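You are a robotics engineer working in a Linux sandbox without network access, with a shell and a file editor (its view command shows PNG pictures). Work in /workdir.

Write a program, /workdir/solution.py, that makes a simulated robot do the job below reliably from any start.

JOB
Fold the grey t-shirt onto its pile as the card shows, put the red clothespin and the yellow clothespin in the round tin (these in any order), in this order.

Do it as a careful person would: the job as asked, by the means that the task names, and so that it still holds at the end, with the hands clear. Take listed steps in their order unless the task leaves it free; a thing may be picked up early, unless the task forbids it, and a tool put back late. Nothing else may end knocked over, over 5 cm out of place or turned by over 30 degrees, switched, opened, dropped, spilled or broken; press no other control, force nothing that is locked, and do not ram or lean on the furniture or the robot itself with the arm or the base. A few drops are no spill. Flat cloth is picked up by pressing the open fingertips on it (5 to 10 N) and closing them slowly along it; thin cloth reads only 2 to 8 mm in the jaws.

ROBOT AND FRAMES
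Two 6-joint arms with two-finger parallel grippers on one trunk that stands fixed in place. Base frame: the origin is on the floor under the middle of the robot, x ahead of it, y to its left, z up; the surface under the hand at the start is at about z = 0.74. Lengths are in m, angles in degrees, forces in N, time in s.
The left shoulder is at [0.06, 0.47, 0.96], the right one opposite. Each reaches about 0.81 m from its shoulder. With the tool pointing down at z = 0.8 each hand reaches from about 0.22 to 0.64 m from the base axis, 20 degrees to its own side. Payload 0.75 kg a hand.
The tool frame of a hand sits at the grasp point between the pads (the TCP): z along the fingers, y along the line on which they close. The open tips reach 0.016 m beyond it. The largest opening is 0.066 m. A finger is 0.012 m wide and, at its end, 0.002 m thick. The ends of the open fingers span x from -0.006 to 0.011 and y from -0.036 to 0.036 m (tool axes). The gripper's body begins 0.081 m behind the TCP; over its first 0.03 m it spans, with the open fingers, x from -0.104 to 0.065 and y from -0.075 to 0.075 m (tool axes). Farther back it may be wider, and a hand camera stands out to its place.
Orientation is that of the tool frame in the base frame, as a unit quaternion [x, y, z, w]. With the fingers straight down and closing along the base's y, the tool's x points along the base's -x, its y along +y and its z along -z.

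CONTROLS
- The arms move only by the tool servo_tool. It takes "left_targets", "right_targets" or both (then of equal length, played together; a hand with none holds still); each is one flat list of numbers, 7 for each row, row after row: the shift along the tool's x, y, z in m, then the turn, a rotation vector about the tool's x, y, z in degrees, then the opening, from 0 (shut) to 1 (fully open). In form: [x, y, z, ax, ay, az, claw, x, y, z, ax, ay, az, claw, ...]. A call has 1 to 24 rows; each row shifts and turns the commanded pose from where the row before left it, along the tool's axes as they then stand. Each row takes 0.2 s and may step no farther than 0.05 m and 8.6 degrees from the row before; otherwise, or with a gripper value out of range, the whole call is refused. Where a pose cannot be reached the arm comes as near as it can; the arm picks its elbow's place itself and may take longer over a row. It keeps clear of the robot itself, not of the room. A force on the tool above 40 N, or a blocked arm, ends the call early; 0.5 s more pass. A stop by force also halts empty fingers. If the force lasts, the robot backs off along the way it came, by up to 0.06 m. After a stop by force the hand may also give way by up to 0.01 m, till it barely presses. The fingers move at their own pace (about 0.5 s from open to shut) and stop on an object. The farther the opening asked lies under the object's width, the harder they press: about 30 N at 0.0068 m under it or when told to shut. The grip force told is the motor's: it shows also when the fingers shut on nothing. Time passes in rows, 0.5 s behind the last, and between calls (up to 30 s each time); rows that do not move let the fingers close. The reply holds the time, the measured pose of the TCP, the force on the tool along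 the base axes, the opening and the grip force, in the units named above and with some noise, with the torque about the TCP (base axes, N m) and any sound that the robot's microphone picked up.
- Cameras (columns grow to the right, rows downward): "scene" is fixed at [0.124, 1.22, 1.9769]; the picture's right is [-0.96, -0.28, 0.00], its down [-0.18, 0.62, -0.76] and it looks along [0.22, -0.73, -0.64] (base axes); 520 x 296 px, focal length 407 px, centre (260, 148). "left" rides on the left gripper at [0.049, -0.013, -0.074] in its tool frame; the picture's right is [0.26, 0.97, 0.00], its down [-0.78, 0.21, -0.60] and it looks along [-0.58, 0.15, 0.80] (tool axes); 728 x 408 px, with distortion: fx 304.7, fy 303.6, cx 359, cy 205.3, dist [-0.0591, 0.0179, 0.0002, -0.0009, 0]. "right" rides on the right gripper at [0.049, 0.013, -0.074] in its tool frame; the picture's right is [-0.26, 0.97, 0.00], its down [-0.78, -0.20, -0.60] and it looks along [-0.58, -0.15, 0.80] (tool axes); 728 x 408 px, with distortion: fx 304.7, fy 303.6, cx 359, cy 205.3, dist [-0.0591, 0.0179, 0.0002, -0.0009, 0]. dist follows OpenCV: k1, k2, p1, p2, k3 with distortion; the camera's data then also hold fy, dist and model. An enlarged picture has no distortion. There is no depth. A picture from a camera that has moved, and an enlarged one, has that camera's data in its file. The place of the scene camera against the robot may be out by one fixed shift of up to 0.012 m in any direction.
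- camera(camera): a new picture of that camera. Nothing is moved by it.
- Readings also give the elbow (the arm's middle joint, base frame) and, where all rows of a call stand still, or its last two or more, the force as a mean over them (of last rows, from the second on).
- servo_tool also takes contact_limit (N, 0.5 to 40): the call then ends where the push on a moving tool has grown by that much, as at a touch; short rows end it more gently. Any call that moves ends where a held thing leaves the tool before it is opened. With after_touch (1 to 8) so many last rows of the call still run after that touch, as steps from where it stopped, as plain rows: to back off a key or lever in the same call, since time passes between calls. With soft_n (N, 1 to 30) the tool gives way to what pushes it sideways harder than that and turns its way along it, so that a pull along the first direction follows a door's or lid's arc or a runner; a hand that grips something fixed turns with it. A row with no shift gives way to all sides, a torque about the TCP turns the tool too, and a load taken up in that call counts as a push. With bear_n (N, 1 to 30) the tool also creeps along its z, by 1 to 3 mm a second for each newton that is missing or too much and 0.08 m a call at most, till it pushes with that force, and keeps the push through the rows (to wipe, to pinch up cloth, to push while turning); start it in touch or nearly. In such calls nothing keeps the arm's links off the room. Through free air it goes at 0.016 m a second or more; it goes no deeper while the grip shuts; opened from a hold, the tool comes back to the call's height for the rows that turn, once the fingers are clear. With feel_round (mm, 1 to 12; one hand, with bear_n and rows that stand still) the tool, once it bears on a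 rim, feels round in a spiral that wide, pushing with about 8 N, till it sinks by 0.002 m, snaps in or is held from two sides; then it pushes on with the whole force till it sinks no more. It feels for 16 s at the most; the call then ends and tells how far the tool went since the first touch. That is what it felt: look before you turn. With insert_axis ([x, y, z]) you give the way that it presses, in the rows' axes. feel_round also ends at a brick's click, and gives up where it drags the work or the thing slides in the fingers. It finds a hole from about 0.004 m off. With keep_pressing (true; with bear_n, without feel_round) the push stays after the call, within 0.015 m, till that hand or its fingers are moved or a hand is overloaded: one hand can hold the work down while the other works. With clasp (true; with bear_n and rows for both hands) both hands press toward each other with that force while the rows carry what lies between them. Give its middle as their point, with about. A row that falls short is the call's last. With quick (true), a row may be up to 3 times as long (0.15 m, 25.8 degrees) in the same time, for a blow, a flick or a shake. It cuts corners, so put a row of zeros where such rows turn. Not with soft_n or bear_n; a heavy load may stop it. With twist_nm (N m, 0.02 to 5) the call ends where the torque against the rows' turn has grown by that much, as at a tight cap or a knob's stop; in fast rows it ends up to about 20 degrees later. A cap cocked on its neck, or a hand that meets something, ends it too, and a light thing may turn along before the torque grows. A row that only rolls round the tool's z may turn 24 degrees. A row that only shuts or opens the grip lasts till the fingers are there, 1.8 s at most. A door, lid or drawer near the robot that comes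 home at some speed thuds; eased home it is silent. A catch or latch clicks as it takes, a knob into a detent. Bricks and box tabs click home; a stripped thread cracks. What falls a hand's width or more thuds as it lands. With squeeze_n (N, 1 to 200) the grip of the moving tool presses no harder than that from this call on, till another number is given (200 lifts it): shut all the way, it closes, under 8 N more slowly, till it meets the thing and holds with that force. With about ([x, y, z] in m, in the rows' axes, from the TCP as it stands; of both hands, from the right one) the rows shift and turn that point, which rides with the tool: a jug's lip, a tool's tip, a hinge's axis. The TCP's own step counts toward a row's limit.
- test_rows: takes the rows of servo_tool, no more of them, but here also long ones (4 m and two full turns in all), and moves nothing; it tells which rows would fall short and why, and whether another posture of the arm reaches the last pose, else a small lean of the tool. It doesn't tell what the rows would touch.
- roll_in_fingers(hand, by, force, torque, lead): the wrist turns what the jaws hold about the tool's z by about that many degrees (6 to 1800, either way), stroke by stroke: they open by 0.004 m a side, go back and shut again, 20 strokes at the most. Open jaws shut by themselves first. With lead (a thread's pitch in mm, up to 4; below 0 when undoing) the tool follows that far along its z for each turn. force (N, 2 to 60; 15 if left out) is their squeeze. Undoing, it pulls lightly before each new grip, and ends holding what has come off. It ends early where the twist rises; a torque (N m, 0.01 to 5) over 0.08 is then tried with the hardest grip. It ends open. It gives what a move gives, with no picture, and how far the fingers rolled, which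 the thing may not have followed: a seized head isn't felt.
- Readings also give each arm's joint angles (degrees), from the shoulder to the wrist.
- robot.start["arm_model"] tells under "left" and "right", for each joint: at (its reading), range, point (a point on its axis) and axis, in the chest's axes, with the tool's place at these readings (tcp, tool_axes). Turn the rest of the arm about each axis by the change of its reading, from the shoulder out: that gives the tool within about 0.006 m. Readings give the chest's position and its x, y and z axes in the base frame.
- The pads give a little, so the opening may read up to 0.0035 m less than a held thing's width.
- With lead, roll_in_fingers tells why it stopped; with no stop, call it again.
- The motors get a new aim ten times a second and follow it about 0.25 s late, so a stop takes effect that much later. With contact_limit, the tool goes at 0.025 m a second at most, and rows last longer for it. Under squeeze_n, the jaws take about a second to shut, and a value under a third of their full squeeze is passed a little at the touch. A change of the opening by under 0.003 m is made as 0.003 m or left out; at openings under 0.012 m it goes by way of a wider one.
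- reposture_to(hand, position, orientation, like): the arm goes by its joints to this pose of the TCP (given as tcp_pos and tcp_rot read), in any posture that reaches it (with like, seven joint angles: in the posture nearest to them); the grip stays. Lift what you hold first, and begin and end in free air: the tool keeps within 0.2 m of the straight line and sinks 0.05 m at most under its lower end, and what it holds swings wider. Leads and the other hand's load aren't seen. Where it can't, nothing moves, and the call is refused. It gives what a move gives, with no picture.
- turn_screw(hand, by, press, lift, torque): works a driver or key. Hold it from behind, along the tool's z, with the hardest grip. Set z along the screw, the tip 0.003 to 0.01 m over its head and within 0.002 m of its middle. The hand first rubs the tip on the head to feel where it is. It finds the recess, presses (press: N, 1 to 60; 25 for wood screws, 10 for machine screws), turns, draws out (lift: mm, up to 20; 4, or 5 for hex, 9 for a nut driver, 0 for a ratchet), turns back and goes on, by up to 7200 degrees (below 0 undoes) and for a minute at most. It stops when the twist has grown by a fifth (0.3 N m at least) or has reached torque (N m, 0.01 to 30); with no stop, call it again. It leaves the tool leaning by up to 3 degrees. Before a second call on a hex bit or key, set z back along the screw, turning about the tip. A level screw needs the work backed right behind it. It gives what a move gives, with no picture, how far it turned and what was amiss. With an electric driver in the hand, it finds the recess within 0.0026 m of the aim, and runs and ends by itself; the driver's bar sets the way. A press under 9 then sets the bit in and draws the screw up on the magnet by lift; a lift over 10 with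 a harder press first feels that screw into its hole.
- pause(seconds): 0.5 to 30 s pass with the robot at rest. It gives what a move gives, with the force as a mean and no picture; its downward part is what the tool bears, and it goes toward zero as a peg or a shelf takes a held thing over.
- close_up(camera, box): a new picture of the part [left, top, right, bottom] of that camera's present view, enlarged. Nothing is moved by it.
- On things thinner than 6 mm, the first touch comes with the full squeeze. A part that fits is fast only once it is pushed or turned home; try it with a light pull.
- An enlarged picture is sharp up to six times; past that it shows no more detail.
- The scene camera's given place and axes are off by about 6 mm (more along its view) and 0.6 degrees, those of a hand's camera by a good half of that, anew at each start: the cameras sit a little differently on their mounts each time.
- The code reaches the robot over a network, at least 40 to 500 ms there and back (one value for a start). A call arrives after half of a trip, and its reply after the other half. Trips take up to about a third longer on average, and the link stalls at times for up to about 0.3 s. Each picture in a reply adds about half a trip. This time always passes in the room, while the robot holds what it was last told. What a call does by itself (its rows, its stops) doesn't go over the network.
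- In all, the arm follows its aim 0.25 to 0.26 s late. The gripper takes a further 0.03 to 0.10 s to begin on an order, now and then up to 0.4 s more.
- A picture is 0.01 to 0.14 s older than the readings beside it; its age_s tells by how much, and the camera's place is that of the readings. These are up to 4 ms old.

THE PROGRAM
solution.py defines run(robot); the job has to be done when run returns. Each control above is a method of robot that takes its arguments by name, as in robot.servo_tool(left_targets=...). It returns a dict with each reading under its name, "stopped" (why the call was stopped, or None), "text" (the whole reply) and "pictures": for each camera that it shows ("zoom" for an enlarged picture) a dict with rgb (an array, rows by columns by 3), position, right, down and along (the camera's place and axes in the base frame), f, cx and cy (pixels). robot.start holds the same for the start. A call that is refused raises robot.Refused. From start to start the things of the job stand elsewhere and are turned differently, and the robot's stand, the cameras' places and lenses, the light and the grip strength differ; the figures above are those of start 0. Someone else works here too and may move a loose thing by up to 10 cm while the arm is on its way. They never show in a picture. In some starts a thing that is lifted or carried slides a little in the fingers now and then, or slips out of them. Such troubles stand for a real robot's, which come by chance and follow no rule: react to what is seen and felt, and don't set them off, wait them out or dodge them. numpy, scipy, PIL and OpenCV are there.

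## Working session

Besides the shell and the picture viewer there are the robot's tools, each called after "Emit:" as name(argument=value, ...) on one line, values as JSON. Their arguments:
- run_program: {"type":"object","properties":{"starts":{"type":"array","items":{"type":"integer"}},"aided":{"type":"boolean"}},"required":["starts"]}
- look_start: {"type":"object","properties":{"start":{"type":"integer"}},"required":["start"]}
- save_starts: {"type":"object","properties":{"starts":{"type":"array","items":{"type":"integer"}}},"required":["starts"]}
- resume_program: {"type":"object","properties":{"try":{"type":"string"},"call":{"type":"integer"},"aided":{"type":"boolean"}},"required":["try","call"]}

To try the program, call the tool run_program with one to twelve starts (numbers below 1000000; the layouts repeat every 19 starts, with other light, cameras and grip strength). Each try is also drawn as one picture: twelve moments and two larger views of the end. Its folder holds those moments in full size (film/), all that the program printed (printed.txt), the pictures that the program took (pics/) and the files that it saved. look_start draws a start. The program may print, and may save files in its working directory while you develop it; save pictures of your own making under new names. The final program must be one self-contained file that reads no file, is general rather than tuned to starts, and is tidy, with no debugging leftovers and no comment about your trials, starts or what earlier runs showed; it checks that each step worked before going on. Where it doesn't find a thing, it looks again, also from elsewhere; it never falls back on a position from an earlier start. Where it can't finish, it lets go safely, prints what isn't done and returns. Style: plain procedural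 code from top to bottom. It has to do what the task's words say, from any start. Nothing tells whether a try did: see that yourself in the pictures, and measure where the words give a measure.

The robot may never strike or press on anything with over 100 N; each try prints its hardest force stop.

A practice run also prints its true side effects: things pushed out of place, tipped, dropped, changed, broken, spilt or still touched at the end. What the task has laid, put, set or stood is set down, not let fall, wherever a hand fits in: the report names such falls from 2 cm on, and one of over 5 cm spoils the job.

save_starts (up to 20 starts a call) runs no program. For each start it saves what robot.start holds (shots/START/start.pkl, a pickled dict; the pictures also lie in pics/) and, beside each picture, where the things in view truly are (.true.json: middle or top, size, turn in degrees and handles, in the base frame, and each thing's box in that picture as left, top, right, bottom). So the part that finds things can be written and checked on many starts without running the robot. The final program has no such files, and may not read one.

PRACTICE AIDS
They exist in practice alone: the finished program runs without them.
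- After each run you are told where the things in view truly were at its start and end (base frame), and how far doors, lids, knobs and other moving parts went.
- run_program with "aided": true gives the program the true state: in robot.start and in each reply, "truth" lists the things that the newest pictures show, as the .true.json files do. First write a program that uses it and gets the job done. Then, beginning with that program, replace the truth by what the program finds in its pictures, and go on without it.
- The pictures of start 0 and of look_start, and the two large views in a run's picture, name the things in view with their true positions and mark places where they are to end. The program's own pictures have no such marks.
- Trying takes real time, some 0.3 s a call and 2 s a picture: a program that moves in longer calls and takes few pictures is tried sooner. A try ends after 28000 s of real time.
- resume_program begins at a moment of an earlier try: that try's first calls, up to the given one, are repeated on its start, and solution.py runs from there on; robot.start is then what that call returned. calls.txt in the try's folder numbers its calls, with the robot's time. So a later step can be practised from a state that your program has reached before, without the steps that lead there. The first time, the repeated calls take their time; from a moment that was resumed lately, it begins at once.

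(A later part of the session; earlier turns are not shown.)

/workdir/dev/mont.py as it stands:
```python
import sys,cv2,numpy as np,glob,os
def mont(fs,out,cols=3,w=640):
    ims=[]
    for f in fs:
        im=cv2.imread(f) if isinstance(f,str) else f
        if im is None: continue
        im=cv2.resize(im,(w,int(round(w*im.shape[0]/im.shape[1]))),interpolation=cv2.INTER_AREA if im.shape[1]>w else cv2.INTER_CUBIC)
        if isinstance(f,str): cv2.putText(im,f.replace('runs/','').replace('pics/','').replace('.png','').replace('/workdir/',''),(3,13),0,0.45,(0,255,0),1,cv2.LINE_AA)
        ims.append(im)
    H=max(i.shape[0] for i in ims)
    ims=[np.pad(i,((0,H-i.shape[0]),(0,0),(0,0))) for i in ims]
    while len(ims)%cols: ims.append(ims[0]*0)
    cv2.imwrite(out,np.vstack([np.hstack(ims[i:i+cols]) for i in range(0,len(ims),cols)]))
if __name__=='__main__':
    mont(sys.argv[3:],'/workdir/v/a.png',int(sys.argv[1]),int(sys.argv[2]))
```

```bash
cd /workdir; cat src/a_core.py
```

```text
import itertools

import cv2
import numpy as np
from scipy.spatial.transform import Rotation

HANDS = ("left", "right")
SIDE = {"left": 1, "right": -1}
SHOULDER = {"left": np.array([0.06, 0.47, 0.96]), "right": np.array([0.06, -0.47, 0.96])}
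TABLE = 0.74
UP = np.array([0.0, 0.0, 1.0])

# What is known during one run: the robot, its last reply, the aims of the hands, the map.
S = {}


# ---------------------------------------------------------------- small geometry

def vec(*values):
    return np.array(values, float)


def at(xy, z):
    return vec(xy[0], xy[1], z)


def length(v):
    return float(np.linalg.norm(v))


def unit(v):
    return np.asarray(v, float) / max(length(v), 1e-9)


def heading(v):
    return float(np.degrees(np.arctan2(v[1], v[0])))


def toward(degrees):
    return vec(np.cos(np.radians(degrees)), np.sin(np.radians(degrees)))


def across(v):
    return vec(-v[1], v[0])


def wrap(degrees, period=360):
    return (degrees + period / 2) % period - period / 2


def spin(axis, degrees):
    """Rotation about the x, y or z axis (0, 1, 2)."""
    c, s = np.cos(np.radians(degrees)), np.sin(np.radians(degrees))
    j, k = (axis + 1) % 3, (axis + 2) % 3
    R = np.eye(3)
    R[j, j], R[j, k], R[k, j], R[k, k] = c, -s, s, c
    return R


def tipped(R, degrees, azimuth):
    """R with a downward tool leaned so that its fingers point more toward the azimuth."""
    return spin(2, azimuth) @ spin(1, -degrees) @ spin(2, -azimuth) @ R


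def tool(closing, lean=0.0, azimuth=0.0):
    """Tool pointing down, closing along the given heading, then leaned toward the azimuth."""
    return tipped(spin(2, closing - 90) @ np.diag([-1.0, 1.0, -1.0]), lean, azimuth)


def turn_between(R1, R2):
    return Rotation.from_matrix(R1.T @ R2).as_rotvec(degrees=True)


# ---------------------------------------------------------------- the arms

UPPER_ARM, FOREARM, HAND = vec(0.06, 0.0, 0.3), 0.3, 0.2
FLANGE = np.array([[0.0, 0.0, 1.0], [0.0, 1.0, 0.0], [-1.0, 0.0, 0.0]])
MIRROR = vec(-1, 1, 1, -1, 1, -1)
LOWEST_JOINTS = vec(-150, -85, 22, -110, 8, -170)
HIGHEST_JOINTS = vec(150, 68.5, 165, 110, 123, 170)


def chain(hand, q):
    """Elbow, wrist, TCP and tool axes for waist, shoulder, elbow, roll, pitch and roll angles."""
    R = spin(2, q[0])
    elbow = SHOULDER[hand] + R @ spin(1, q[1]) @ UPPER_ARM
    R = R @ spin(1, q[1] + q[2] - 90)
    wrist = elbow + FOREARM * R[:, 0]
    R = R @ spin(0, q[3]) @ spin(1, q[4])
    return elbow, wrist, wrist + HAND * R[:, 0], R @ spin(0, q[5]) @ FLANGE


def pose_of(hand, q):
    return chain(hand, q)[2:]


def joints_for(hand, p, R):
    """Joint angles of the elbow-up posture for a pose, or None beyond the arm's length."""
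    w = p - HAND * R[:, 2] - SHOULDER[hand]
    d, a, b = length(w), length(UPPER_ARM), FOREARM
    if not 0.02 < d < a + b - 1e-4:
        return None
    crank = np.arctan2(UPPER_ARM[0], UPPER_ARM[2])
    shoulder = np.arctan2(length(w[:2]), w[2]) - np.arccos((a * a + d * d - b * b) / (2 * a * d)) - crank
    elbow = np.pi - np.arccos((a * a + b * b - d * d) / (2 * a * b)) + crank
    M = (spin(2, heading(w)) @ spin(1, np.degrees(shoulder + elbow) - 90)).T @ R @ FLANGE.T
    return np.degrees([np.arctan2(w[1], w[0]), shoulder, elbow, np.arctan2(M[1, 0], -M[2, 0]),
                       np.arccos(np.clip(M[0, 0], -1, 1)), np.arctan2(M[0, 1], M[0, 2])])


def read_joints(hand, reply):
    q = np.delete(reply[hand + "_joint angles"], 2)
    return q * MIRROR if hand == "left" else q


def reaches(hand, p, R):
    q = joints_for(hand, p, R)
    if q is None:
        return False
    q = q - S["errors"][hand][:6]
    return bool(np.all(q >= LOWEST_JOINTS) and np.all(q <= HIGHEST_JOINTS))


def bearing(hand, p):
    return heading(np.asarray(p[:2]) - SHOULDER[hand][:2])


def within_reach(hand, p, R):
    """The pose itself, or else with the least outward lean, or else drawn in toward the shoulder."""
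    inward = unit(SHOULDER[hand] + 0.1 * UP - p)
    for short in np.arange(0, 0.3, 0.004):
        for lean in range(0, 100, 1 if short == 0 else 3):
            pose = p + short * inward, tipped(R, lean, bearing(hand, p))
            if pose[0][2] + (0.07 if pose[1][2, 2] > -0.62 else 1) < TABLE + 0.14:
                break
            if reaches(hand, *pose):
                return pose
    return None


def where(hand):
    """The true pose of the TCP: the readings, corrected by the calibration."""
    reply = S["reply"]
    read = np.array(reply[hand + "_tcp_pos"]), Rotation.from_quat(reply[hand + "_tcp_rot"]).as_matrix()
    q = read_joints(hand, reply)
    (p0, R0), (p1, R1) = pose_of(hand, q), pose_of(hand, q + S["errors"][hand][:6])
    return read[0] + p1 - p0, R1 @ R0.T @ read[1]


def fingertips(p, R):
    return p + R @ vec(0.0025, 0, 0.016)


def tcp_for(tips, R):
    return tips - R @ vec(0.0025, 0, 0.016)


def call(name, **arguments):
    reply = getattr(S["robot"], name)(**arguments)
    if "left_tcp_pos" in reply:
        S["reply"] = reply
    return reply


def take_stock(hand):
    """Go on from where the hand is measured to be."""
    reply = S["reply"]
    S["sent"][hand] = np.array(reply[hand + "_tcp_pos"]), Rotation.from_quat(reply[hand + "_tcp_rot"]).as_matrix()
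    S["aim"][hand] = (*where(hand), S["aim"][hand][2])


def plan_leg(hand, start, end, count):
    """Poses along a straight line; the tool turns as it would if the joints moved evenly."""
    q0, q1 = joints_for(hand, *start[:2]), joints_for(hand, *end[:2])
    poses = []
    for f in np.arange(1, count + 1) / count:
        if q0 is None or q1 is None:
            R = start[1] @ Rotation.from_rotvec(f * turn_between(start[1], end[1]), degrees=True).as_matrix()
        else:
            R = pose_of(hand, q0 + f * (q1 - q0))[1]
        pose = within_reach(hand, start[0] + f * (end[0] - start[0]), R) or (poses[-1] if poses else start)[:2]
        poses.append((*pose, start[2] + f * (end[2] - start[2])))
    return poses


def as_sent(hand, pose):
    q = joints_for(hand, *pose[:2])
    return pose[:2] if q is None else pose_of(hand, q - S["errors"][hand][:6])


def move(*way, **options):
    """Move through waypoints {hand: (position, axes, opening)}; None keeps a value.

    A waypoint may also give "rows" (at least so many) or "step" (m per row at most).
    Returns False if the robot ended the move early.
    """
    hands = [h for h in HANDS if any(h in w for w in way)]
    aim, sent = dict(S["aim"]), dict(S["sent"])
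    rows = []
    for w in way:
        ends, count = {}, w.get("rows", 1)
        for h in hands:
            p, R, grip = [old if new is None else new for old, new in zip(aim[h], w.get(h, (None,) * 3))]
            ends[h] = (*(within_reach(h, p, R) or aim[h][:2]), grip)
            count = max(count, length(ends[h][0] - aim[h][0]) / w.get("step", 0.046))
            q0, q1 = joints_for(h, *aim[h][:2]), joints_for(h, *ends[h][:2])
            if q0 is not None and q1 is not None:
                axes = [pose_of(h, q0 + f * (q1 - q0))[1] for f in np.linspace(0, 1, 7)]
                count = max(count, 6 * max(length(turn_between(a, b)) for a, b in zip(axes, axes[1:])) / 8.2)
        for poses in zip(*[plan_leg(h, aim[h], ends[h], int(np.ceil(count - 1e-6))) for h in hands]):
            goal = {h: as_sent(h, pose) for h, pose in zip(hands, poses)}
            shift = {h: goal[h][0] - sent[h][0] for h in hands}
            turn = {h: turn_between(sent[h][1], goal[h][1]) for h in hands}
            parts = int(max(max(length(shift[h]) / 0.0495, length(turn[h]) / 8.55) for h in hands)) + 1
            for _ in range(parts):
                row = {}
                for h, pose in zip(hands, poses):
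                    p, R = sent[h]
                    sent[h] = p + shift[h] / parts, R @ Rotation.from_rotvec(turn[h] / parts, degrees=True).as_matrix()
                    row[h] = [*(R.T @ shift[h] / parts), *(turn[h] / parts), np.clip(pose[2], 0, 1)], sent[h], pose
                rows.append(row)
        aim.update(ends)
    for batch in np.array_split(rows, -(-len(rows) // 24)):
        targets = {h + "_targets": [float(v) for row in batch for v in row[h][0]] for h in hands}
        reply = call("servo_tool", **targets, **options)
        for h in hands:
            _, S["sent"][h], S["aim"][h] = batch[-1][h]
        if reply["stopped"] or "out of reach" in reply["text"]:
            for h in hands:
                take_stock(h)
            return False
    return True


def lag(hand):
    """How far the hand has come to rest short of its aim."""
    return S["aim"][hand][0] - where(hand)[0]


def posture(hand, q, grip=1.0):
    """Waypoint for joint angles that are given for the left arm."""
    return (*pose_of(hand, vec(*q) * (1 if hand == "left" else MIRROR)), grip)


# ---------------------------------------------------------------- cameras

# The open fingers in a picture of the left hand's camera; the right one sees them mirrored.
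FINGERS = ([(0, 85), (290, 80), (292, 140), (157, 408), (0, 408)],
           [(425, 175), (450, 130), (660, 226), (728, 236), (728, 408), (460, 408)])
# Likely size of each error: six joint offsets (degrees), the camera's turn (degrees) and shift (m).
ERROR_SIZE = vec(1.5, 1.0, 1.0, 3, 3, 3, 0.3, 0.3, 0.3, 0.0025, 0.0025, 0.0025)


def photograph(hand):
    picture = call("camera", camera=hand)["pictures"][hand]
    clear = np.zeros(picture["rgb"].shape[:2], np.uint8)
    clear[3:-3, 3:-3] = 1
    cv2.fillPoly(clear, [np.array(finger) for finger in FINGERS], 0)
    return {"hand": hand, "picture": picture, "joints": read_joints(hand, S["reply"]),
            "clear": clear if hand == "left" else clear[:, ::-1].copy()}


def camera_pose(view, errors):
    """True place and axes (as columns: right, down, along) of the camera that took a view."""
    picture, hand, q = view["picture"], view["hand"], view["joints"]
    (p0, R0), (p1, R1) = pose_of(hand, q), pose_of(hand, q + errors[:6])
    axes = R1 @ R0.T @ np.array([picture["right"], picture["down"], picture["along"]]).T
    axes = axes @ spin(0, errors[6]) @ spin(1, errors[7]) @ spin(2, errors[8])
    return p1 + R1 @ R0.T @ (np.array(picture["position"]) - p0) + axes @ errors[9:12], axes


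def pixels_of(view, points):
    """Where points of the base frame show in a view, and the camera's place."""
    picture = view["picture"]
    place, axes = camera_pose(view, S["errors"][view["hand"]])
    d = (points - place) @ axes
    x, y = np.moveaxis(d[..., :2] / np.maximum(d[..., 2:], 1e-3), -1, 0)
    r2 = np.minimum(x * x + y * y, 3.0)
    k1, k2, p1, p2, k3 = picture["dist"]
    gain = 1 + r2 * (k1 + r2 * (k2 + r2 * k3))
    u = picture["cx"] + picture["f"] * (x * gain + 2 * p1 * x * y + p2 * (r2 + 2 * x * x))
    v = picture["cy"] + picture["fy"] * (y * gain + 2 * p2 * x * y + p1 * (r2 + 2 * y * y))
    return np.where((r2 < 3.0)[..., None], np.stack([u, v], -1) - 0.5, -1e4).astype(np.float32), place


def features(view):
    """Rays (in the camera's axes) and descriptors of the distinctive spots of a view."""
    picture = view["picture"]
    grey = cv2.cvtColor(picture["rgb"], cv2.COLOR_RGB2GRAY)
    spots, marks = cv2.SIFT_create(1200, contrastThreshold=0.015).detectAndCompute(grey, view["clear"])
    if len(spots) < 3:
        return np.zeros((3, 3)), np.zeros((3, 128), np.float32)
    K = np.array([[picture["f"], 0, picture["cx"]], [0, picture["fy"], picture["cy"]], [0, 0, 1]])
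    flat = cv2.undistortPoints(np.array([[s.pt] for s in spots]) + 0.25, K, vec(*picture["dist"]))[:, 0]
    rays = np.c_[flat, np.ones(len(flat))]
    return rays / np.linalg.norm(rays, axis=1)[:, None], np.sqrt(marks / marks.sum(1, keepdims=True))


def calibrate(views):
    """Find the joint and camera errors for which the rays to the same spots meet. Returns how many do."""
    found = [features(view) for view in views]
    pairs = []
    for i, j in itertools.combinations(range(len(views)), 2):
        alike = found[i][1] @ found[j][1].T
        best = alike.argmax(1)
        second, first = np.sqrt(np.maximum(2 - 2 * np.sort(alike, 1)[:, -2:], 0)).T
        for n in np.flatnonzero((first < 0.75 * second) & (alike.argmax(0)[best] == np.arange(len(best)))):
            pairs.append([i, j, *found[i][0][n], *found[j][0][best[n]]])
    if len(pairs) < 50:
        return 0
    pairs = np.array(pairs)
    i, j = pairs[:, :2].astype(int).T

    def misses(x):
        errors = dict(zip(HANDS, x.reshape(2, -1) * ERROR_SIZE))
        places, axes = map(np.array, zip(*[camera_pose(view, errors[view["hand"]]) for view in views]))
        a, b = np.einsum("nij,nj->ni", axes[i], pairs[:, 2:5]), np.einsum("nij,nj->ni", axes[j], pairs[:, 5:8])
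        base = places[j] - places[i]
        spread = (np.cross(a, base) ** 2).sum(1) + (np.cross(b, base) ** 2).sum(1)
        return views[0]["picture"]["f"] * (np.cross(a, b) * base).sum(1) / np.sqrt(spread + 1e-12)

    x = np.zeros(2 * len(ERROR_SIZE))
    for scale in (25, 20, 15, 12, 8, 6, 4, 3, 2, 1.5, 1, 1, 0.8, 0.8, 0.8):
        miss = misses(x)
        slope = np.array([misses(x + 1e-4 * e) - miss for e in np.eye(len(x))]).T / 1e-4
        weight = 1 / (scale * (1 + (miss / scale) ** 2)) ** 2
        x -= np.linalg.solve(slope.T @ (slope * weight[:, None]) + np.eye(len(x)), slope.T @ (weight * miss) + x)
    S["errors"] = dict(zip(HANDS, x.reshape(2, -1) * ERROR_SIZE))
    for hand in HANDS:
        q = joints_for(hand, *S["sent"][hand])
        S["aim"][hand] = (*pose_of(hand, q + S["errors"][hand][:6]), S["aim"][hand][2])
    return int(np.sum(np.abs(misses(x)) < 1.5))


def begin(robot):
    S.clear()
    S.update(robot=robot, reply=robot.start, sent={}, aim={h: (None, None, 1.0) for h in HANDS},
             errors={h: np.zeros(len(ERROR_SIZE)) for h in HANDS})
    for hand in HANDS:
        take_stock(hand)
```

```bash
cd /workdir; cat src/b_see.py; cat dev/dbg.py; cat dev/exp1.py; cat dev/ld.py; cat dev/fake.py
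```

```text
# ---------------------------------------------------------------- looking at the table

# Postures of the left arm (the right one mirrors them) for the first look round.
SURVEY = [(-42, 27, 73, 0, 82, 0), (-40, 15, 85, 10, 70, 40), (-40, -1, 66, 24, 112, 39),
          (-36, -24, 74, -24, 112, -29), (-30, 0, 100, -35, 75, -60), (-15, 6, 43, -55, 107, -100),
          (20, -22, 60, -25, 110, -90), (0, -17, 31, 0, 98, -160), (-32, 1, 33, -9, 90, -160)]
OVERVIEW = SURVEY[-1]
TIN_RADIUS, TIN_RIM = 0.055, TABLE + 0.05
# Charts are top views: rows run along x, columns along y.
CELL = 0.002
CORNER = vec(0.1, -0.9)
GRID = np.stack(np.meshgrid(np.arange(0.1, 0.9, CELL), np.arange(-0.9, 0.64, CELL), indexing="ij"), -1)


def cell_of(xy):
    """Column and row of points, as OpenCV wants them."""
    return np.round((np.asarray(xy)[..., :2] - CORNER) / CELL).astype(np.int32)[..., ::-1]


def disc(radius):
    size = 2 * int(round(radius / CELL)) + 1
    return cv2.getStructuringElement(cv2.MORPH_ELLIPSE, (size, size))


def grown(mask, margin):
    """The mask widened by a margin, or narrowed by a negative one."""
    change = cv2.dilate if margin > 0 else cv2.erode
    return change(mask.astype(np.uint8), disc(abs(margin))) > 0


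def blobs(mask):
    """The connected parts of a mask, largest first."""
    count, labels, stats, _ = cv2.connectedComponentsWithStats(mask.astype(np.uint8))
    return [labels == n for n in sorted(range(1, count), key=lambda n: -stats[n, 4])[:12]]


def area(mask):
    return mask.sum() * CELL * CELL


def filled(mask):
    outlines, _ = cv2.findContours(mask.astype(np.uint8), cv2.RETR_EXTERNAL, cv2.CHAIN_APPROX_NONE)
    return cv2.drawContours(np.zeros(mask.shape, np.uint8), outlines, -1, 1, -1) > 0


def outline(mask):
    outlines, _ = cv2.findContours(mask.astype(np.uint8), cv2.RETR_EXTERNAL, cv2.CHAIN_APPROX_NONE)
    return CORNER + CELL * max(outlines, key=len)[:, 0, ::-1]


def patch(corners):
    return cv2.fillPoly(np.zeros(GRID.shape[:2], np.uint8), [cell_of(corners)], 1) > 0


def chart(view, z):
    """A view laid onto the level z: its colours against the wood's, what it covers, how steeply."""
    points = np.dstack([GRID, np.full(GRID.shape[:2], z)])
    pixels, place = pixels_of(view, points)
    rgb = cv2.GaussianBlur(view["picture"]["rgb"].astype(np.float32), (0, 0), 0.6) + 3
    rgb = cv2.remap(rgb, pixels, None, cv2.INTER_LINEAR, borderValue=(3, 3, 3))
    seen = cv2.remap(view["clear"], pixels, None, cv2.INTER_NEAREST) > 0
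    slant = np.linalg.norm(GRID - place[:2], axis=2) / (place[2] - z)
    if "wood" not in view:
        warm = seen & (rgb[..., 0] > 1.3 * rgb[..., 2]) & (rgb[..., 0] > 90) & S.get("table", GRID[..., 0] > 0.25)
        view["wood"] = np.median(rgb[warm], axis=0) if warm.sum() > 500 else vec(180, 150, 106)
    red, green, blue = np.moveaxis(np.log(rgb / view["wood"]), -1, 0)
    return {"seen": seen & (slant < 2.2), "slant": slant, "rgb": rgb, "light": green, "warm": red - blue,
            "yellow": (green - blue > 0.42) & (red - green < 0.17) & (green > -1.0),
            "red": (red - green > 0.45) & (red > -1.4)}


def merged(charts):
    """Each spot as the steepest view of it shows it."""
    best = np.argmin([np.where(c["seen"], c["slant"], 9) for c in charts], axis=0)
    rows, columns = np.indices(best.shape)
    return {key: np.array([c[key] for c in charts])[best, rows, columns] for key in charts[0]}


def is_wood(c):
    return c["seen"] & (c["warm"] > -0.27) & (c["light"] > -1.0) & ~c["yellow"] & ~c["red"]


def views_from(q, hands=HANDS):
    move({h: posture(h, q) for h in hands}, {"rows": 2})
    return [photograph(h) for h in hands]


def look(hands=HANDS):
    return views_from(OVERVIEW, hands)


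def wood_share(views, z):
    """For each spot of the level z, the share of the views in which it shows wood (-1 if unseen)."""
    charts = [chart(view, z) for view in views]
    seen = np.sum([c["seen"] for c in charts], axis=0)
    return np.where(seen > 0, np.sum([is_wood(c) for c in charts], axis=0) / np.maximum(seen, 1), -1)


def find_pin(views, colour):
    """Middle and heading of a clothespin that lies on the table, from the steepest view of it."""
    found, free = [], grown(S["table"], 0.02) & ~grown(S["pile"]["mask"], 0.016)
    for view in views:
        c = chart(view, TABLE + 0.007)
        for blob in blobs(grown(grown(c[colour] & c["seen"] & free, 0.004), -0.004)):
            points = GRID[blob]
            if len(points) < 50:
                break
            along = np.linalg.svd(points - points.mean(0), full_matrices=False)[2]
            low, high = (points @ along.T).min(0), (points @ along.T).max(0)
            ring = grown(blob, 0.016) & ~grown(blob, 0.008)
            if 0.055 < high[0] - low[0] < 0.09 and high[1] - low[1] < 0.035 and c["seen"][ring].all() \
                    and is_wood(c)[ring].mean() > 0.5:
                found.append((c["slant"][blob].mean(), (low + high) / 2 @ along, heading(along[0])))
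    return min(found, key=lambda f: f[0])[1:] if found else None


def find_tin(views):
    """Middle of the tin: at the height of its rim it is a disc of metal with wood all round."""
    share = wood_share(views, TIN_RIM)
    bright = merged([chart(view, TIN_RIM) for view in views])["light"] > 0.1
    metal, wood = ((share >= 0) & (share < 0.4)).astype(np.float32), (share > 0.4).astype(np.float32)
    steps = np.arange(-36, 37) * CELL
    radius = np.hypot(*np.meshgrid(steps, steps))

    def mean_over(image, inner, outer):
        ring = ((radius >= inner) & (radius <= outer)).astype(np.float32)
        return cv2.filter2D(image.astype(np.float32), -1, ring / ring.sum())

    score = (mean_over(metal, 0, 0.04) + mean_over(metal, 0.04, TIN_RADIUS - 0.002)
             + mean_over(wood, TIN_RADIUS + 0.002, 0.07) - 0.5 * mean_over(bright, 0, 0.04)) * S["table"]
    return GRID[score > score.max() - 0.01].mean(0) if score.max() > 2.35 else None


def find_pile(views):
    """Footprint of the pile and the way its collars point; the print lies at the end away from them."""
    share = wood_share(views, TABLE + 0.03)
    c = merged([chart(view, TABLE + 0.035) for view in views])
    solid = (((share >= 0) & (share < 0.35) & (c["light"] < -0.2)) | grown(c["yellow"], 0.004)) & S["table"]
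    solid = filled(grown(grown(solid, 0.004), -0.004))
    best = None
    for core in blobs(grown(solid, -0.04)):
        blob = grown(core, 0.056) & solid
        _, size, angle = cv2.minAreaRect(GRID[blob].astype(np.float32))
        mark = blob & c["yellow"]
        square = area(blob) / (size[0] * size[1])
        if 0.03 < area(blob) < 0.08 and area(mark) > 0.002 and (best is None or square > best[0]):
            middle = GRID[blob].mean(0)
            rough = heading(middle - GRID[mark].mean(0))
            best = square, {"mask": blob, "middle": middle, "collar": toward(rough + wrap(angle - rough, 90))}
    return best[1] if best and best[0] > 0.8 else None


def map_table(views):
    """Note the table's edges and what stands on it for good. Returns False if the pile isn't found."""
    share = wood_share(views, TABLE)
    top = blobs(grown(share > 0.85, -0.012))[0]
    x, y = GRID[..., 0], GRID[..., 1]
    S["near"] = np.percentile(np.where(top, x, 9).min(0)[top.any(0)], 30) - 0.012
    S["left"] = np.percentile(np.where(top, y, -9).max(1)[top.any(1)], 60) + 0.012
    S["right"] = np.percentile(np.where(top, y, 9).min(1)[top.any(1)], 25) - 0.012
    S["table"] = (x > S["near"]) & (y < S["left"]) & (y > S["right"])
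    S["pile"] = find_pile(views)
    if S["pile"] is None:
        return False
    c = merged([chart(view, TABLE) for view in views])
    solid = S["table"] & (share >= 0) & (share < 0.3) & ~c["yellow"] & ~c["red"]
    white = grown(grown(solid & (c["light"] > -0.15), 0.008), -0.02)
    S["tall"] = np.any([grown(blob, 0.02) for blob in blobs(white) if GRID[blob][:, 0].max() > 0.7] + [x > 9], axis=0)
    # The middle of the place where the shirt is folded, with its collar to the left.
    S["spot"] = vec(max(0.37, S["near"] + 0.112), min(0.04, S["left"] - 0.25))
    return True


def find_shirt(views, z=TABLE + 0.004):
    """Mask of the shirt that is being worked on, and of its print; None if it isn't seen."""
    c = merged([chart(view, z) for view in views])
    free = S["table"] & ~S["tall"] & ~grown(S["pile"]["mask"], 0.012)
    if S.get("tin") is not None:
        free &= np.linalg.norm(GRID - S["tin"], axis=2) > TIN_RADIUS + 0.012
    cloth = c["seen"] & free & (((c["warm"] < -0.27) & (c["light"] < 0.1)) | c["yellow"])
    parts = blobs(grown(grown(filled(grown(grown(cloth, 0.004), -0.004)), -0.006), 0.006))
    if not parts or area(parts[0]) < 0.008:
        return None
    return {"mask": parts[0], "print": grown(parts[0], -0.006) & c["yellow"], "chart": c}
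# ---- development only
import os, pickle, time, json
_call = call
LOG = []
T0 = time.time()
def call(name, **arguments):
    t = time.time()
    reply = _call(name, **arguments)
    LOG.append((name, arguments, {k: v for k, v in reply.items() if k != "pictures"}, time.time() - t))
    if reply.get("truth"): S["truth"] = reply["truth"]
    if reply.get("stopped") or "out of reach" in reply.get("text", ""):
        note("STOP", name, reply.get("stopped"), reply["text"][:160].replace("\n", " "), reply["text"][-200:].replace("\n", " "))
    return reply
def note(*a):
    with np.printoptions(precision=4, suppress=True, linewidth=200), open("notes.txt", "a") as f:
        print(f"#{len(LOG)} t={S['reply']['t']:.0f} real={time.time()-T0:.0f}", *a, file=f)
def keep(name, obj):
    pickle.dump(obj, open(f"{len(LOG):03d}_{name}.pkl", "wb"))
def startno():
    import re
    return int(re.search(r"start(\d+)", os.getcwd()).group(1))
def thing(name, truth=None):
    for t in truth or S["truth"]:
        if t["name"] == name: return t
def dump():
    pickle.dump(LOG, open("log.pkl", "wb"))
def run(robot):
    begin(robot)
    try:
        views = survey()
        note("matched", S["matched"], S["errors"])
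        keep("survey", (views, S["errors"]))
    finally:
        dump()
import sys,glob,pickle,json,os; sys.path.insert(0,'/workdir/dev')
import numpy as np, cv2
from mont import mont
np.set_printoptions(precision=3,suppress=True,linewidth=200)
for f in sorted(glob.glob('/workdir/src/[a-y]_*.py')): exec(compile(open(f).read(),f,'exec'))
def load_survey(k):
    v,e=pickle.load(open(glob.glob(f'/workdir/runs/00[56]_start{k}/027_survey.pkl')[0],'rb')); S.clear(); S['errors']=e; return v
def truth(k): return json.load(open(f'/workdir/shots/{k%19}/pics/000_scene.true.json'))['things']
def th(k,name): return next((t for t in truth(k) if t['name']==name),None)
def show(im,label='',box=None):
    im=np.asarray(im)
    if im.ndim==2: im=np.dstack([im*(255 if im.dtype==bool else 1)]*3)
    im=np.clip(im,0,255).astype(np.uint8)
    if box: (c0,r0),(c1,r1)=cell_of(np.array(box).reshape(2,2).T); im=im[max(r0,0):r1,max(c0,0):c1]
    im=im[::-1,::-1,::-1].copy(); cv2.putText(im,str(label),(3,16),0,0.55,(0,255,0),1,cv2.LINE_AA); return im
def draw(im,pts,col,closed=True): cv2.polylines(im,[cell_of(np.array(pts))],closed,col,1)
def dot(im,p,col,r=3): cv2.circle(im,tuple(int(v) for v in cell_of(np.array(p))),r,col,-1)
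"""dry run of solution.py with a kinematic stand-in robot (catches crashes and refused rows)"""
import sys,os,pickle,json,numpy as np
sys.path.insert(0,'/workdir'); sys.path.insert(0,'/workdir/dev')
from scipy.spatial.transform import Rotation as Rot
import solution as sol
class Fake:
    class Refused(Exception): pass
    def __init__(s,k):
        s.start=pickle.load(open(f'/workdir/shots/{k%19}/start.pkl','rb')); s.start['truth']=json.load(open(f'/workdir/shots/{k%19}/pics/000_scene.true.json'))['things']
        s.pose={h:[np.array(s.start[h+'_tcp_pos']),Rot.from_quat(s.start[h+'_tcp_rot']).as_matrix()] for h in ('left','right')}; s.t=0; s.op={'left':.066,'right':.066}; s.trace=[]
    def rep(s):
        r=dict(s.start); r['t']=round(s.t,1); r['pictures']=dict(r['pictures'],zoom=r['pictures']['scene']); r['stopped']=None; r['text']=''
        for h,(p,R) in s.pose.items():
            r[h+'_tcp_pos']=list(p); r[h+'_tcp_rot']=list(Rot.from_matrix(R).as_quat()); r[h+'_opening']=max(0.003,s.op[h])
            q=sol.joints_for(h,p,R)
            if q is not None: r[h+'_joint angles']=list(np.insert(q*(sol.MIRROR if h=='left' else 1),2,0))
        return r
    def servo_tool(s,**k):
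        tr={}
        for h in s.pose:
            if h+'_targets' in k:
                rows=np.array(k[h+'_targets']).reshape(-1,7); assert 1<=len(rows)<=24; m=3 if k.get('quick') else 1; bad=0; tr[h]=[]
                for r in rows:
                    assert np.linalg.norm(r[:3])<=0.05*m and (np.linalg.norm(r[3:6])<=8.6*m or np.linalg.norm(r[3:5])<1e-6) and 0<=r[6]<=1,r
                    p,R=s.pose[h]; s.pose[h]=[p+R@r[:3],R@Rot.from_rotvec(r[3:6],degrees=True).as_matrix()]; s.op[h]=r[6]*0.066
                    q=sol.joints_for(h,*s.pose[h]); tr[h].append((*s.pose[h],q))
                    if q is None or q[1]>70 or q[4]>126 or abs(q[5])>175: bad+=1; last=s.pose[h][0],q
                if bad: print('!!! unreachable rows',h,bad,last)
        for i in range(len(rows)):
            P={h:(tr[h][i] if h in tr else (*s.pose[h],sol.joints_for(h,*s.pose[h]))) for h in s.pose}
            s.trace.append(P)
        s.t+=0.2*len(rows)+0.8; return s.rep()
    def __getattr__(s,n): return lambda **k: s.rep()
def report(f):
    def pts(h,P): 
        e,w,p,R=sol.chain(h,P[h][2]); return np.array([p,p-0.1*R[:,2],w,(w+e)/2,e])
    d=[np.linalg.norm(pts('left',P)[:,None]-pts('right',P),axis=2).min() for P in f.trace if P['left'][2] is not None and P['right'][2] is not None]
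    jump=max(np.abs(a[h][2]-b[h][2]).max() for a,b in zip(f.trace,f.trace[1:]) for h in a if a[h][2] is not None and b[h][2] is not None)
    print('sim time',f.t,'rows',len(f.trace),'least gap',round(min(d),3),'at row',np.argmin(d),'largest joint step',round(jump,1))
if __name__=='__main__':
    k=int(sys.argv[1]); d=f'/tmp/fake_start{k}'; os.makedirs(d,exist_ok=True); os.chdir(d)
    if os.path.exists('notes.txt'): os.remove('notes.txt')
    sol.calibrate=lambda v:0
    f=Fake(k); sol.run(f); report(f)
```

View /workdir/v/a.png

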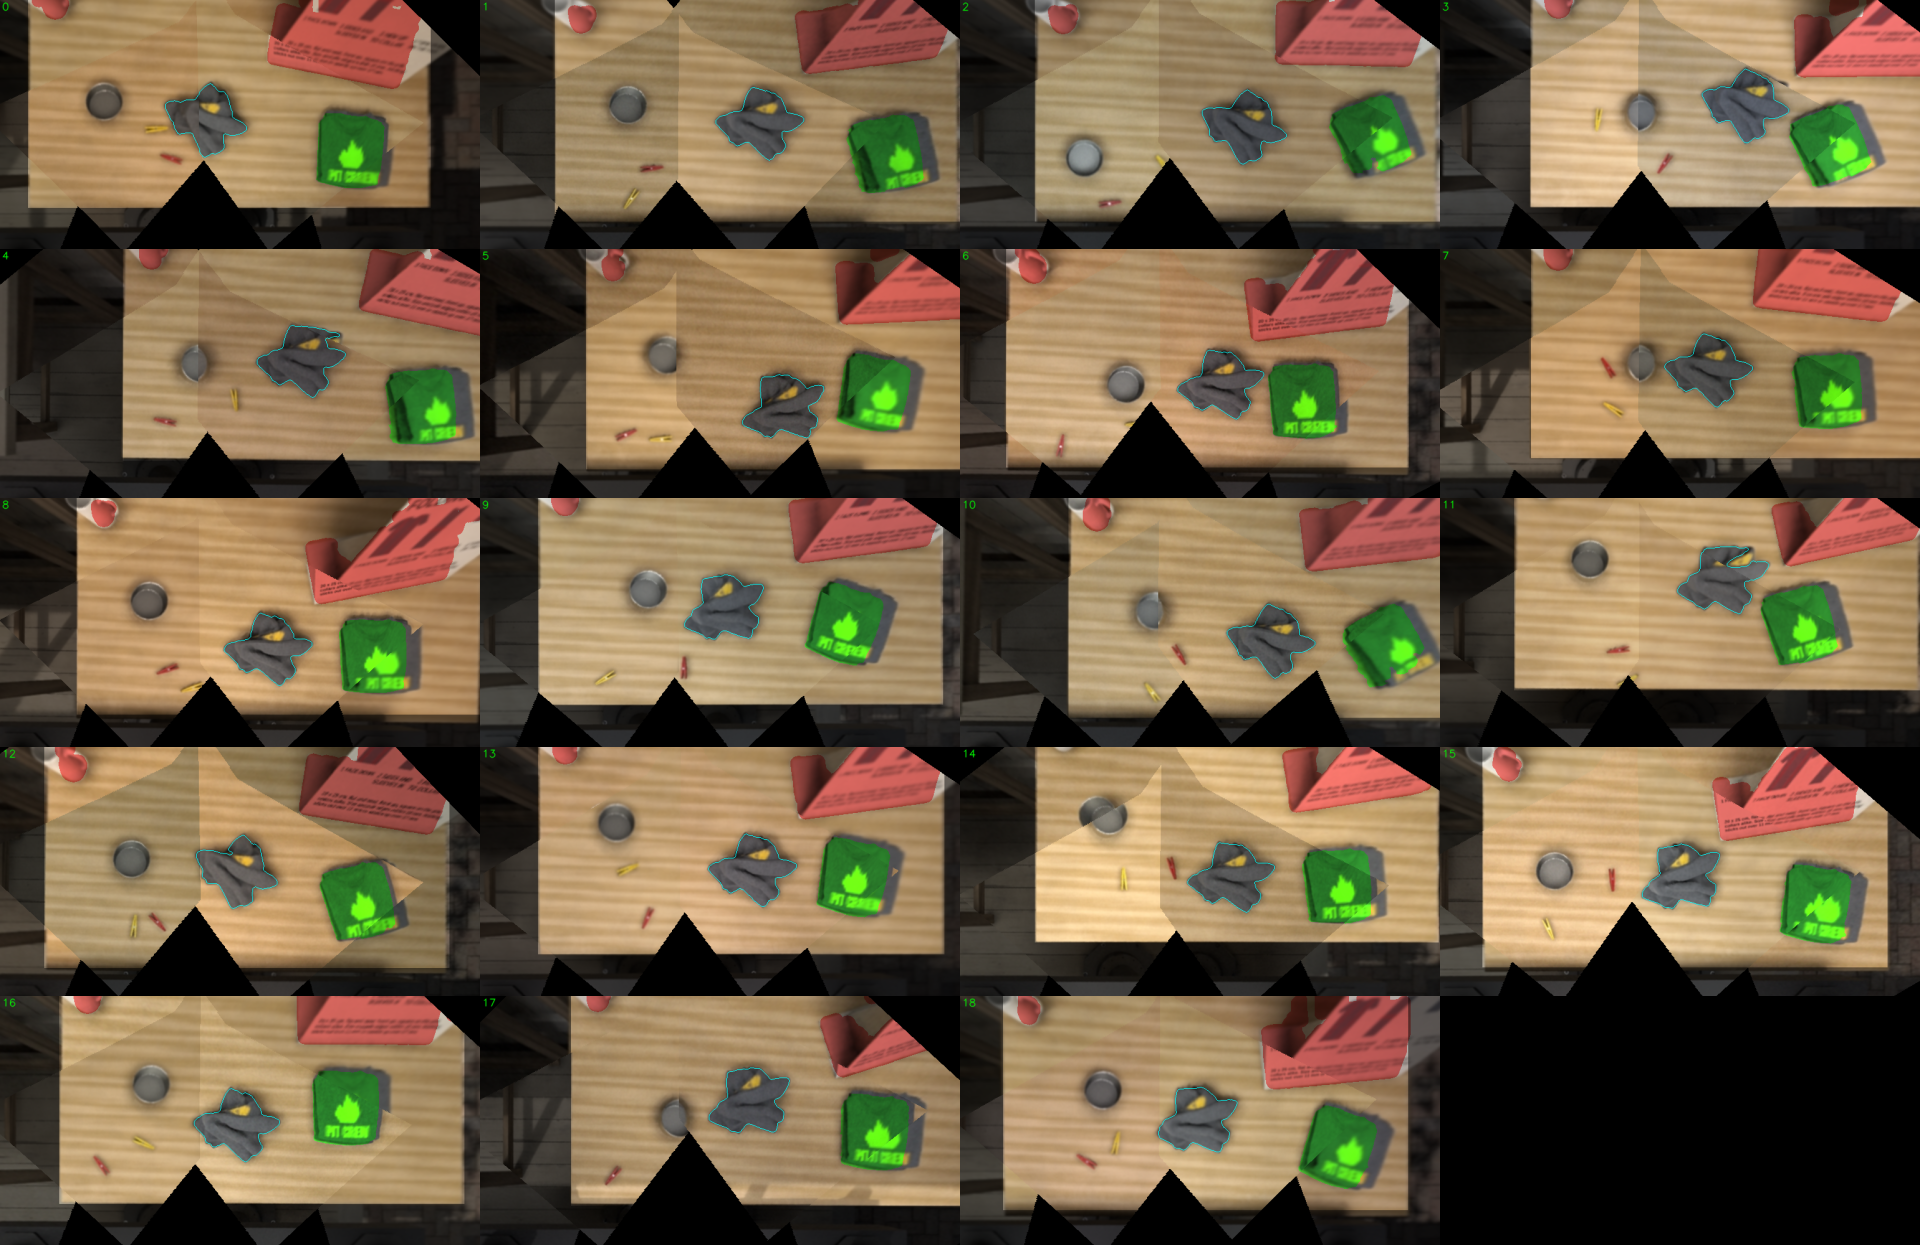

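```bash
cd /workdir; cat dev/t_map.py; cat dev/mont.py; cat dev/ov2.py; ls runs/004_start11 runs/004_start11/pics | head -80; cat shots/0/pics/000_scene.true.json | head -c 3000
```

```text
exec(open('/workdir/dev/ld.py').read())
ims=[]
for k in range(19):
    V=load_survey(k); ok=map_table(V); O=V[-2:]
    tin=S['tin']=find_tin(O); pins={c:find_pin(O,c) for c in ('red','yellow')}; sh=find_shirt(O)
    e=lambda p,n:None if p is None else ((p-vec(*th(k,n)['centre'][:2]))*1000).round()
    print(k,ok,'near %.3f left %.3f right %.3f'%(S['near'],S['left'],S['right']),'pile',S['pile']['middle'],round(heading(S['pile']['collar']),1),'tin',e(tin,'round tin'),[p and (e(p[0],c+' clothespin'),round(wrap(p[1]-th(k,c+' clothespin')['yaw'],180))) for c,p in pins.items()],'shirt',round(area(sh['mask']),3))
    im=np.ascontiguousarray(sh['chart']['rgb']*sh['chart']['seen'][...,None])
    im[S['tall']]*=vec(1,.5,.5); im[~S['table']]*=0.5; im[S['pile']['mask']]*=vec(.5,1.5,.5); draw(im,outline(sh['mask']),(0,255,255))
    ims.append(show(im,k))
mont(ims,'/workdir/v/a.png',4,480)
import sys,cv2,numpy as np,glob,os
def mont(fs,out,cols=3,w=640):
    ims=[]
    for f in fs:
        im=cv2.imread(f) if isinstance(f,str) else f
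        if im is None: continue
        im=cv2.resize(im,(w,int(round(w*im.shape[0]/im.shape[1]))),interpolation=cv2.INTER_AREA if im.shape[1]>w else cv2.INTER_CUBIC)
        if isinstance(f,str): cv2.putText(im,f.replace('runs/','').replace('pics/','').replace('.png','').replace('/workdir/',''),(3,13),0,0.45,(0,255,0),1,cv2.LINE_AA)
        ims.append(im)
    H=max(i.shape[0] for i in ims)
    ims=[np.pad(i,((0,H-i.shape[0]),(0,0),(0,0))) for i in ims]
    while len(ims)%cols: ims.append(ims[0]*0)
    cv2.imwrite(out,np.vstack([np.hstack(ims[i:i+cols]) for i in range(0,len(ims),cols)]))
if __name__=='__main__':
    mont(sys.argv[3:],'/workdir/v/a.png',int(sys.argv[1]),int(sys.argv[2]))
import sys; sys.path.insert(0,'/workdir/dev')
import ov
from ov import *
def opt(x0,x1,y0,y1,rl,rh,zmin,zmax=1.5,xmax=0.58):
    X,Y=np.meshgrid(np.arange(x1,x0,-0.01),np.arange(y1,y0,-0.01),indexing='ij'); ov.G=np.stack([X,Y,X*0+.74],-1)
    def score(q):
        if not(-60<q[1]<62 and 30<q[2]<150 and 15<q[4]<115 and rl<q[5]<rh and abs(q[3])<60): return -1
        w,p,R=cover(q)
        if p[1]<0.14 or not zmin<p[2]<zmax or p[0]>xmax: return -1
        return w.mean()
    rng=np.random.default_rng(0); res=[]
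    Q=rng.uniform([-80,-30,30,-60,15,rl],[40,50,110,60,115,rh],(2000,6)); s=np.array([score(q) for q in Q])
    for q in Q[np.argsort(-s)[:3]]:
        b=score(q)
        for i in range(600):
            q2=q+rng.normal(0,1,6)*rng.choice([1,3,8]); s2=score(q2)
            if s2>b:q,b=q2,s2
        res.append((b,q))
    b,q=max(res,key=lambda t:t[0]); w,p,R=cover(q); print((x0,x1,y0,y1),round(b,3),q.round(),p.round(2),R[:,2].round(2),(w>0).mean().round(3))
if __name__=='__main__':
    opt(.2,.75,.25,.85,-165,-110,1.15)
    opt(.2,.75,.25,.85,-70,0,1.15)
    opt(.2,.75,.25,.85,0,70,1.15)
    opt(.45,.9,-.1,.5,-30,40,1.15)
    opt(.15,.5,-.2,.55,-30,40,1.1)
runs/004_start11:
calls.txt
film
film.png
log.pkl
pics
printed.txt
solution.py

runs/004_start11/pics:
000_left.json
000_left.png
000_right.json
000_right.png
000_scene.json
000_scene.png
016_zoom.json
016_zoom.png
022_scene.json
022_scene.png
024_left.json
024_left.png
025_zoom.json
025_zoom.png
029_scene.json
029_scene.png
031_scene.json
031_scene.png
033_scene.json
033_scene.png
037_zoom.json
037_zoom.png
038_left.json
038_left.png
039_right.json
039_right.png
{"time_s": 0.0, "things": [{"name": "grey t-shirt", "centre": [0.518, -0.031, 0.766], "corners": [[0.475, -0.158, 0.77], [0.638, -0.042, 0.743], [0.562, 0.112, 0.748], [0.391, -0.016, 0.745]], "top_z": 0.82, "own_corners": [[0.459, -0.032, 0.746], [0.501, 0.002, 0.742], [0.515, -0.066, 0.741], [0.571, 0.105, 0.747]], "lies_open": 0.2, "neck": [0.57, -0.011, 0.742], "box": [228, 147, 281, 191]}, {"name": "red clothespin", "centre": [0.389, 0.09, 0.745], "size": [0.072, 0.017, 0.011], "yaw": 71.0, "tilt": 0, "foot_top_z": [0.74, 0.751], "box": [269, 189, 281, 201]}, {"name": "tin", "top": [0.56, 0.301, 0.744], "size": [0.074, 0.074], "yaw": -118.0}, {"name": "yellow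 clothespin", "centre": [0.484, 0.137, 0.745], "size": [0.072, 0.017, 0.011], "yaw": -85.0, "tilt": 0, "foot_top_z": [0.74, 0.751], "box": [245, 191, 252, 206]}, {"name": "round tin", "centre": [0.56, 0.301, 0.765], "size": [0.112, 0.109, 0.05], "yaw": -118.0, "tilt": 0, "foot_top_z": [0.74, 0.79], "box": [202, 206, 232, 236]}]}
```

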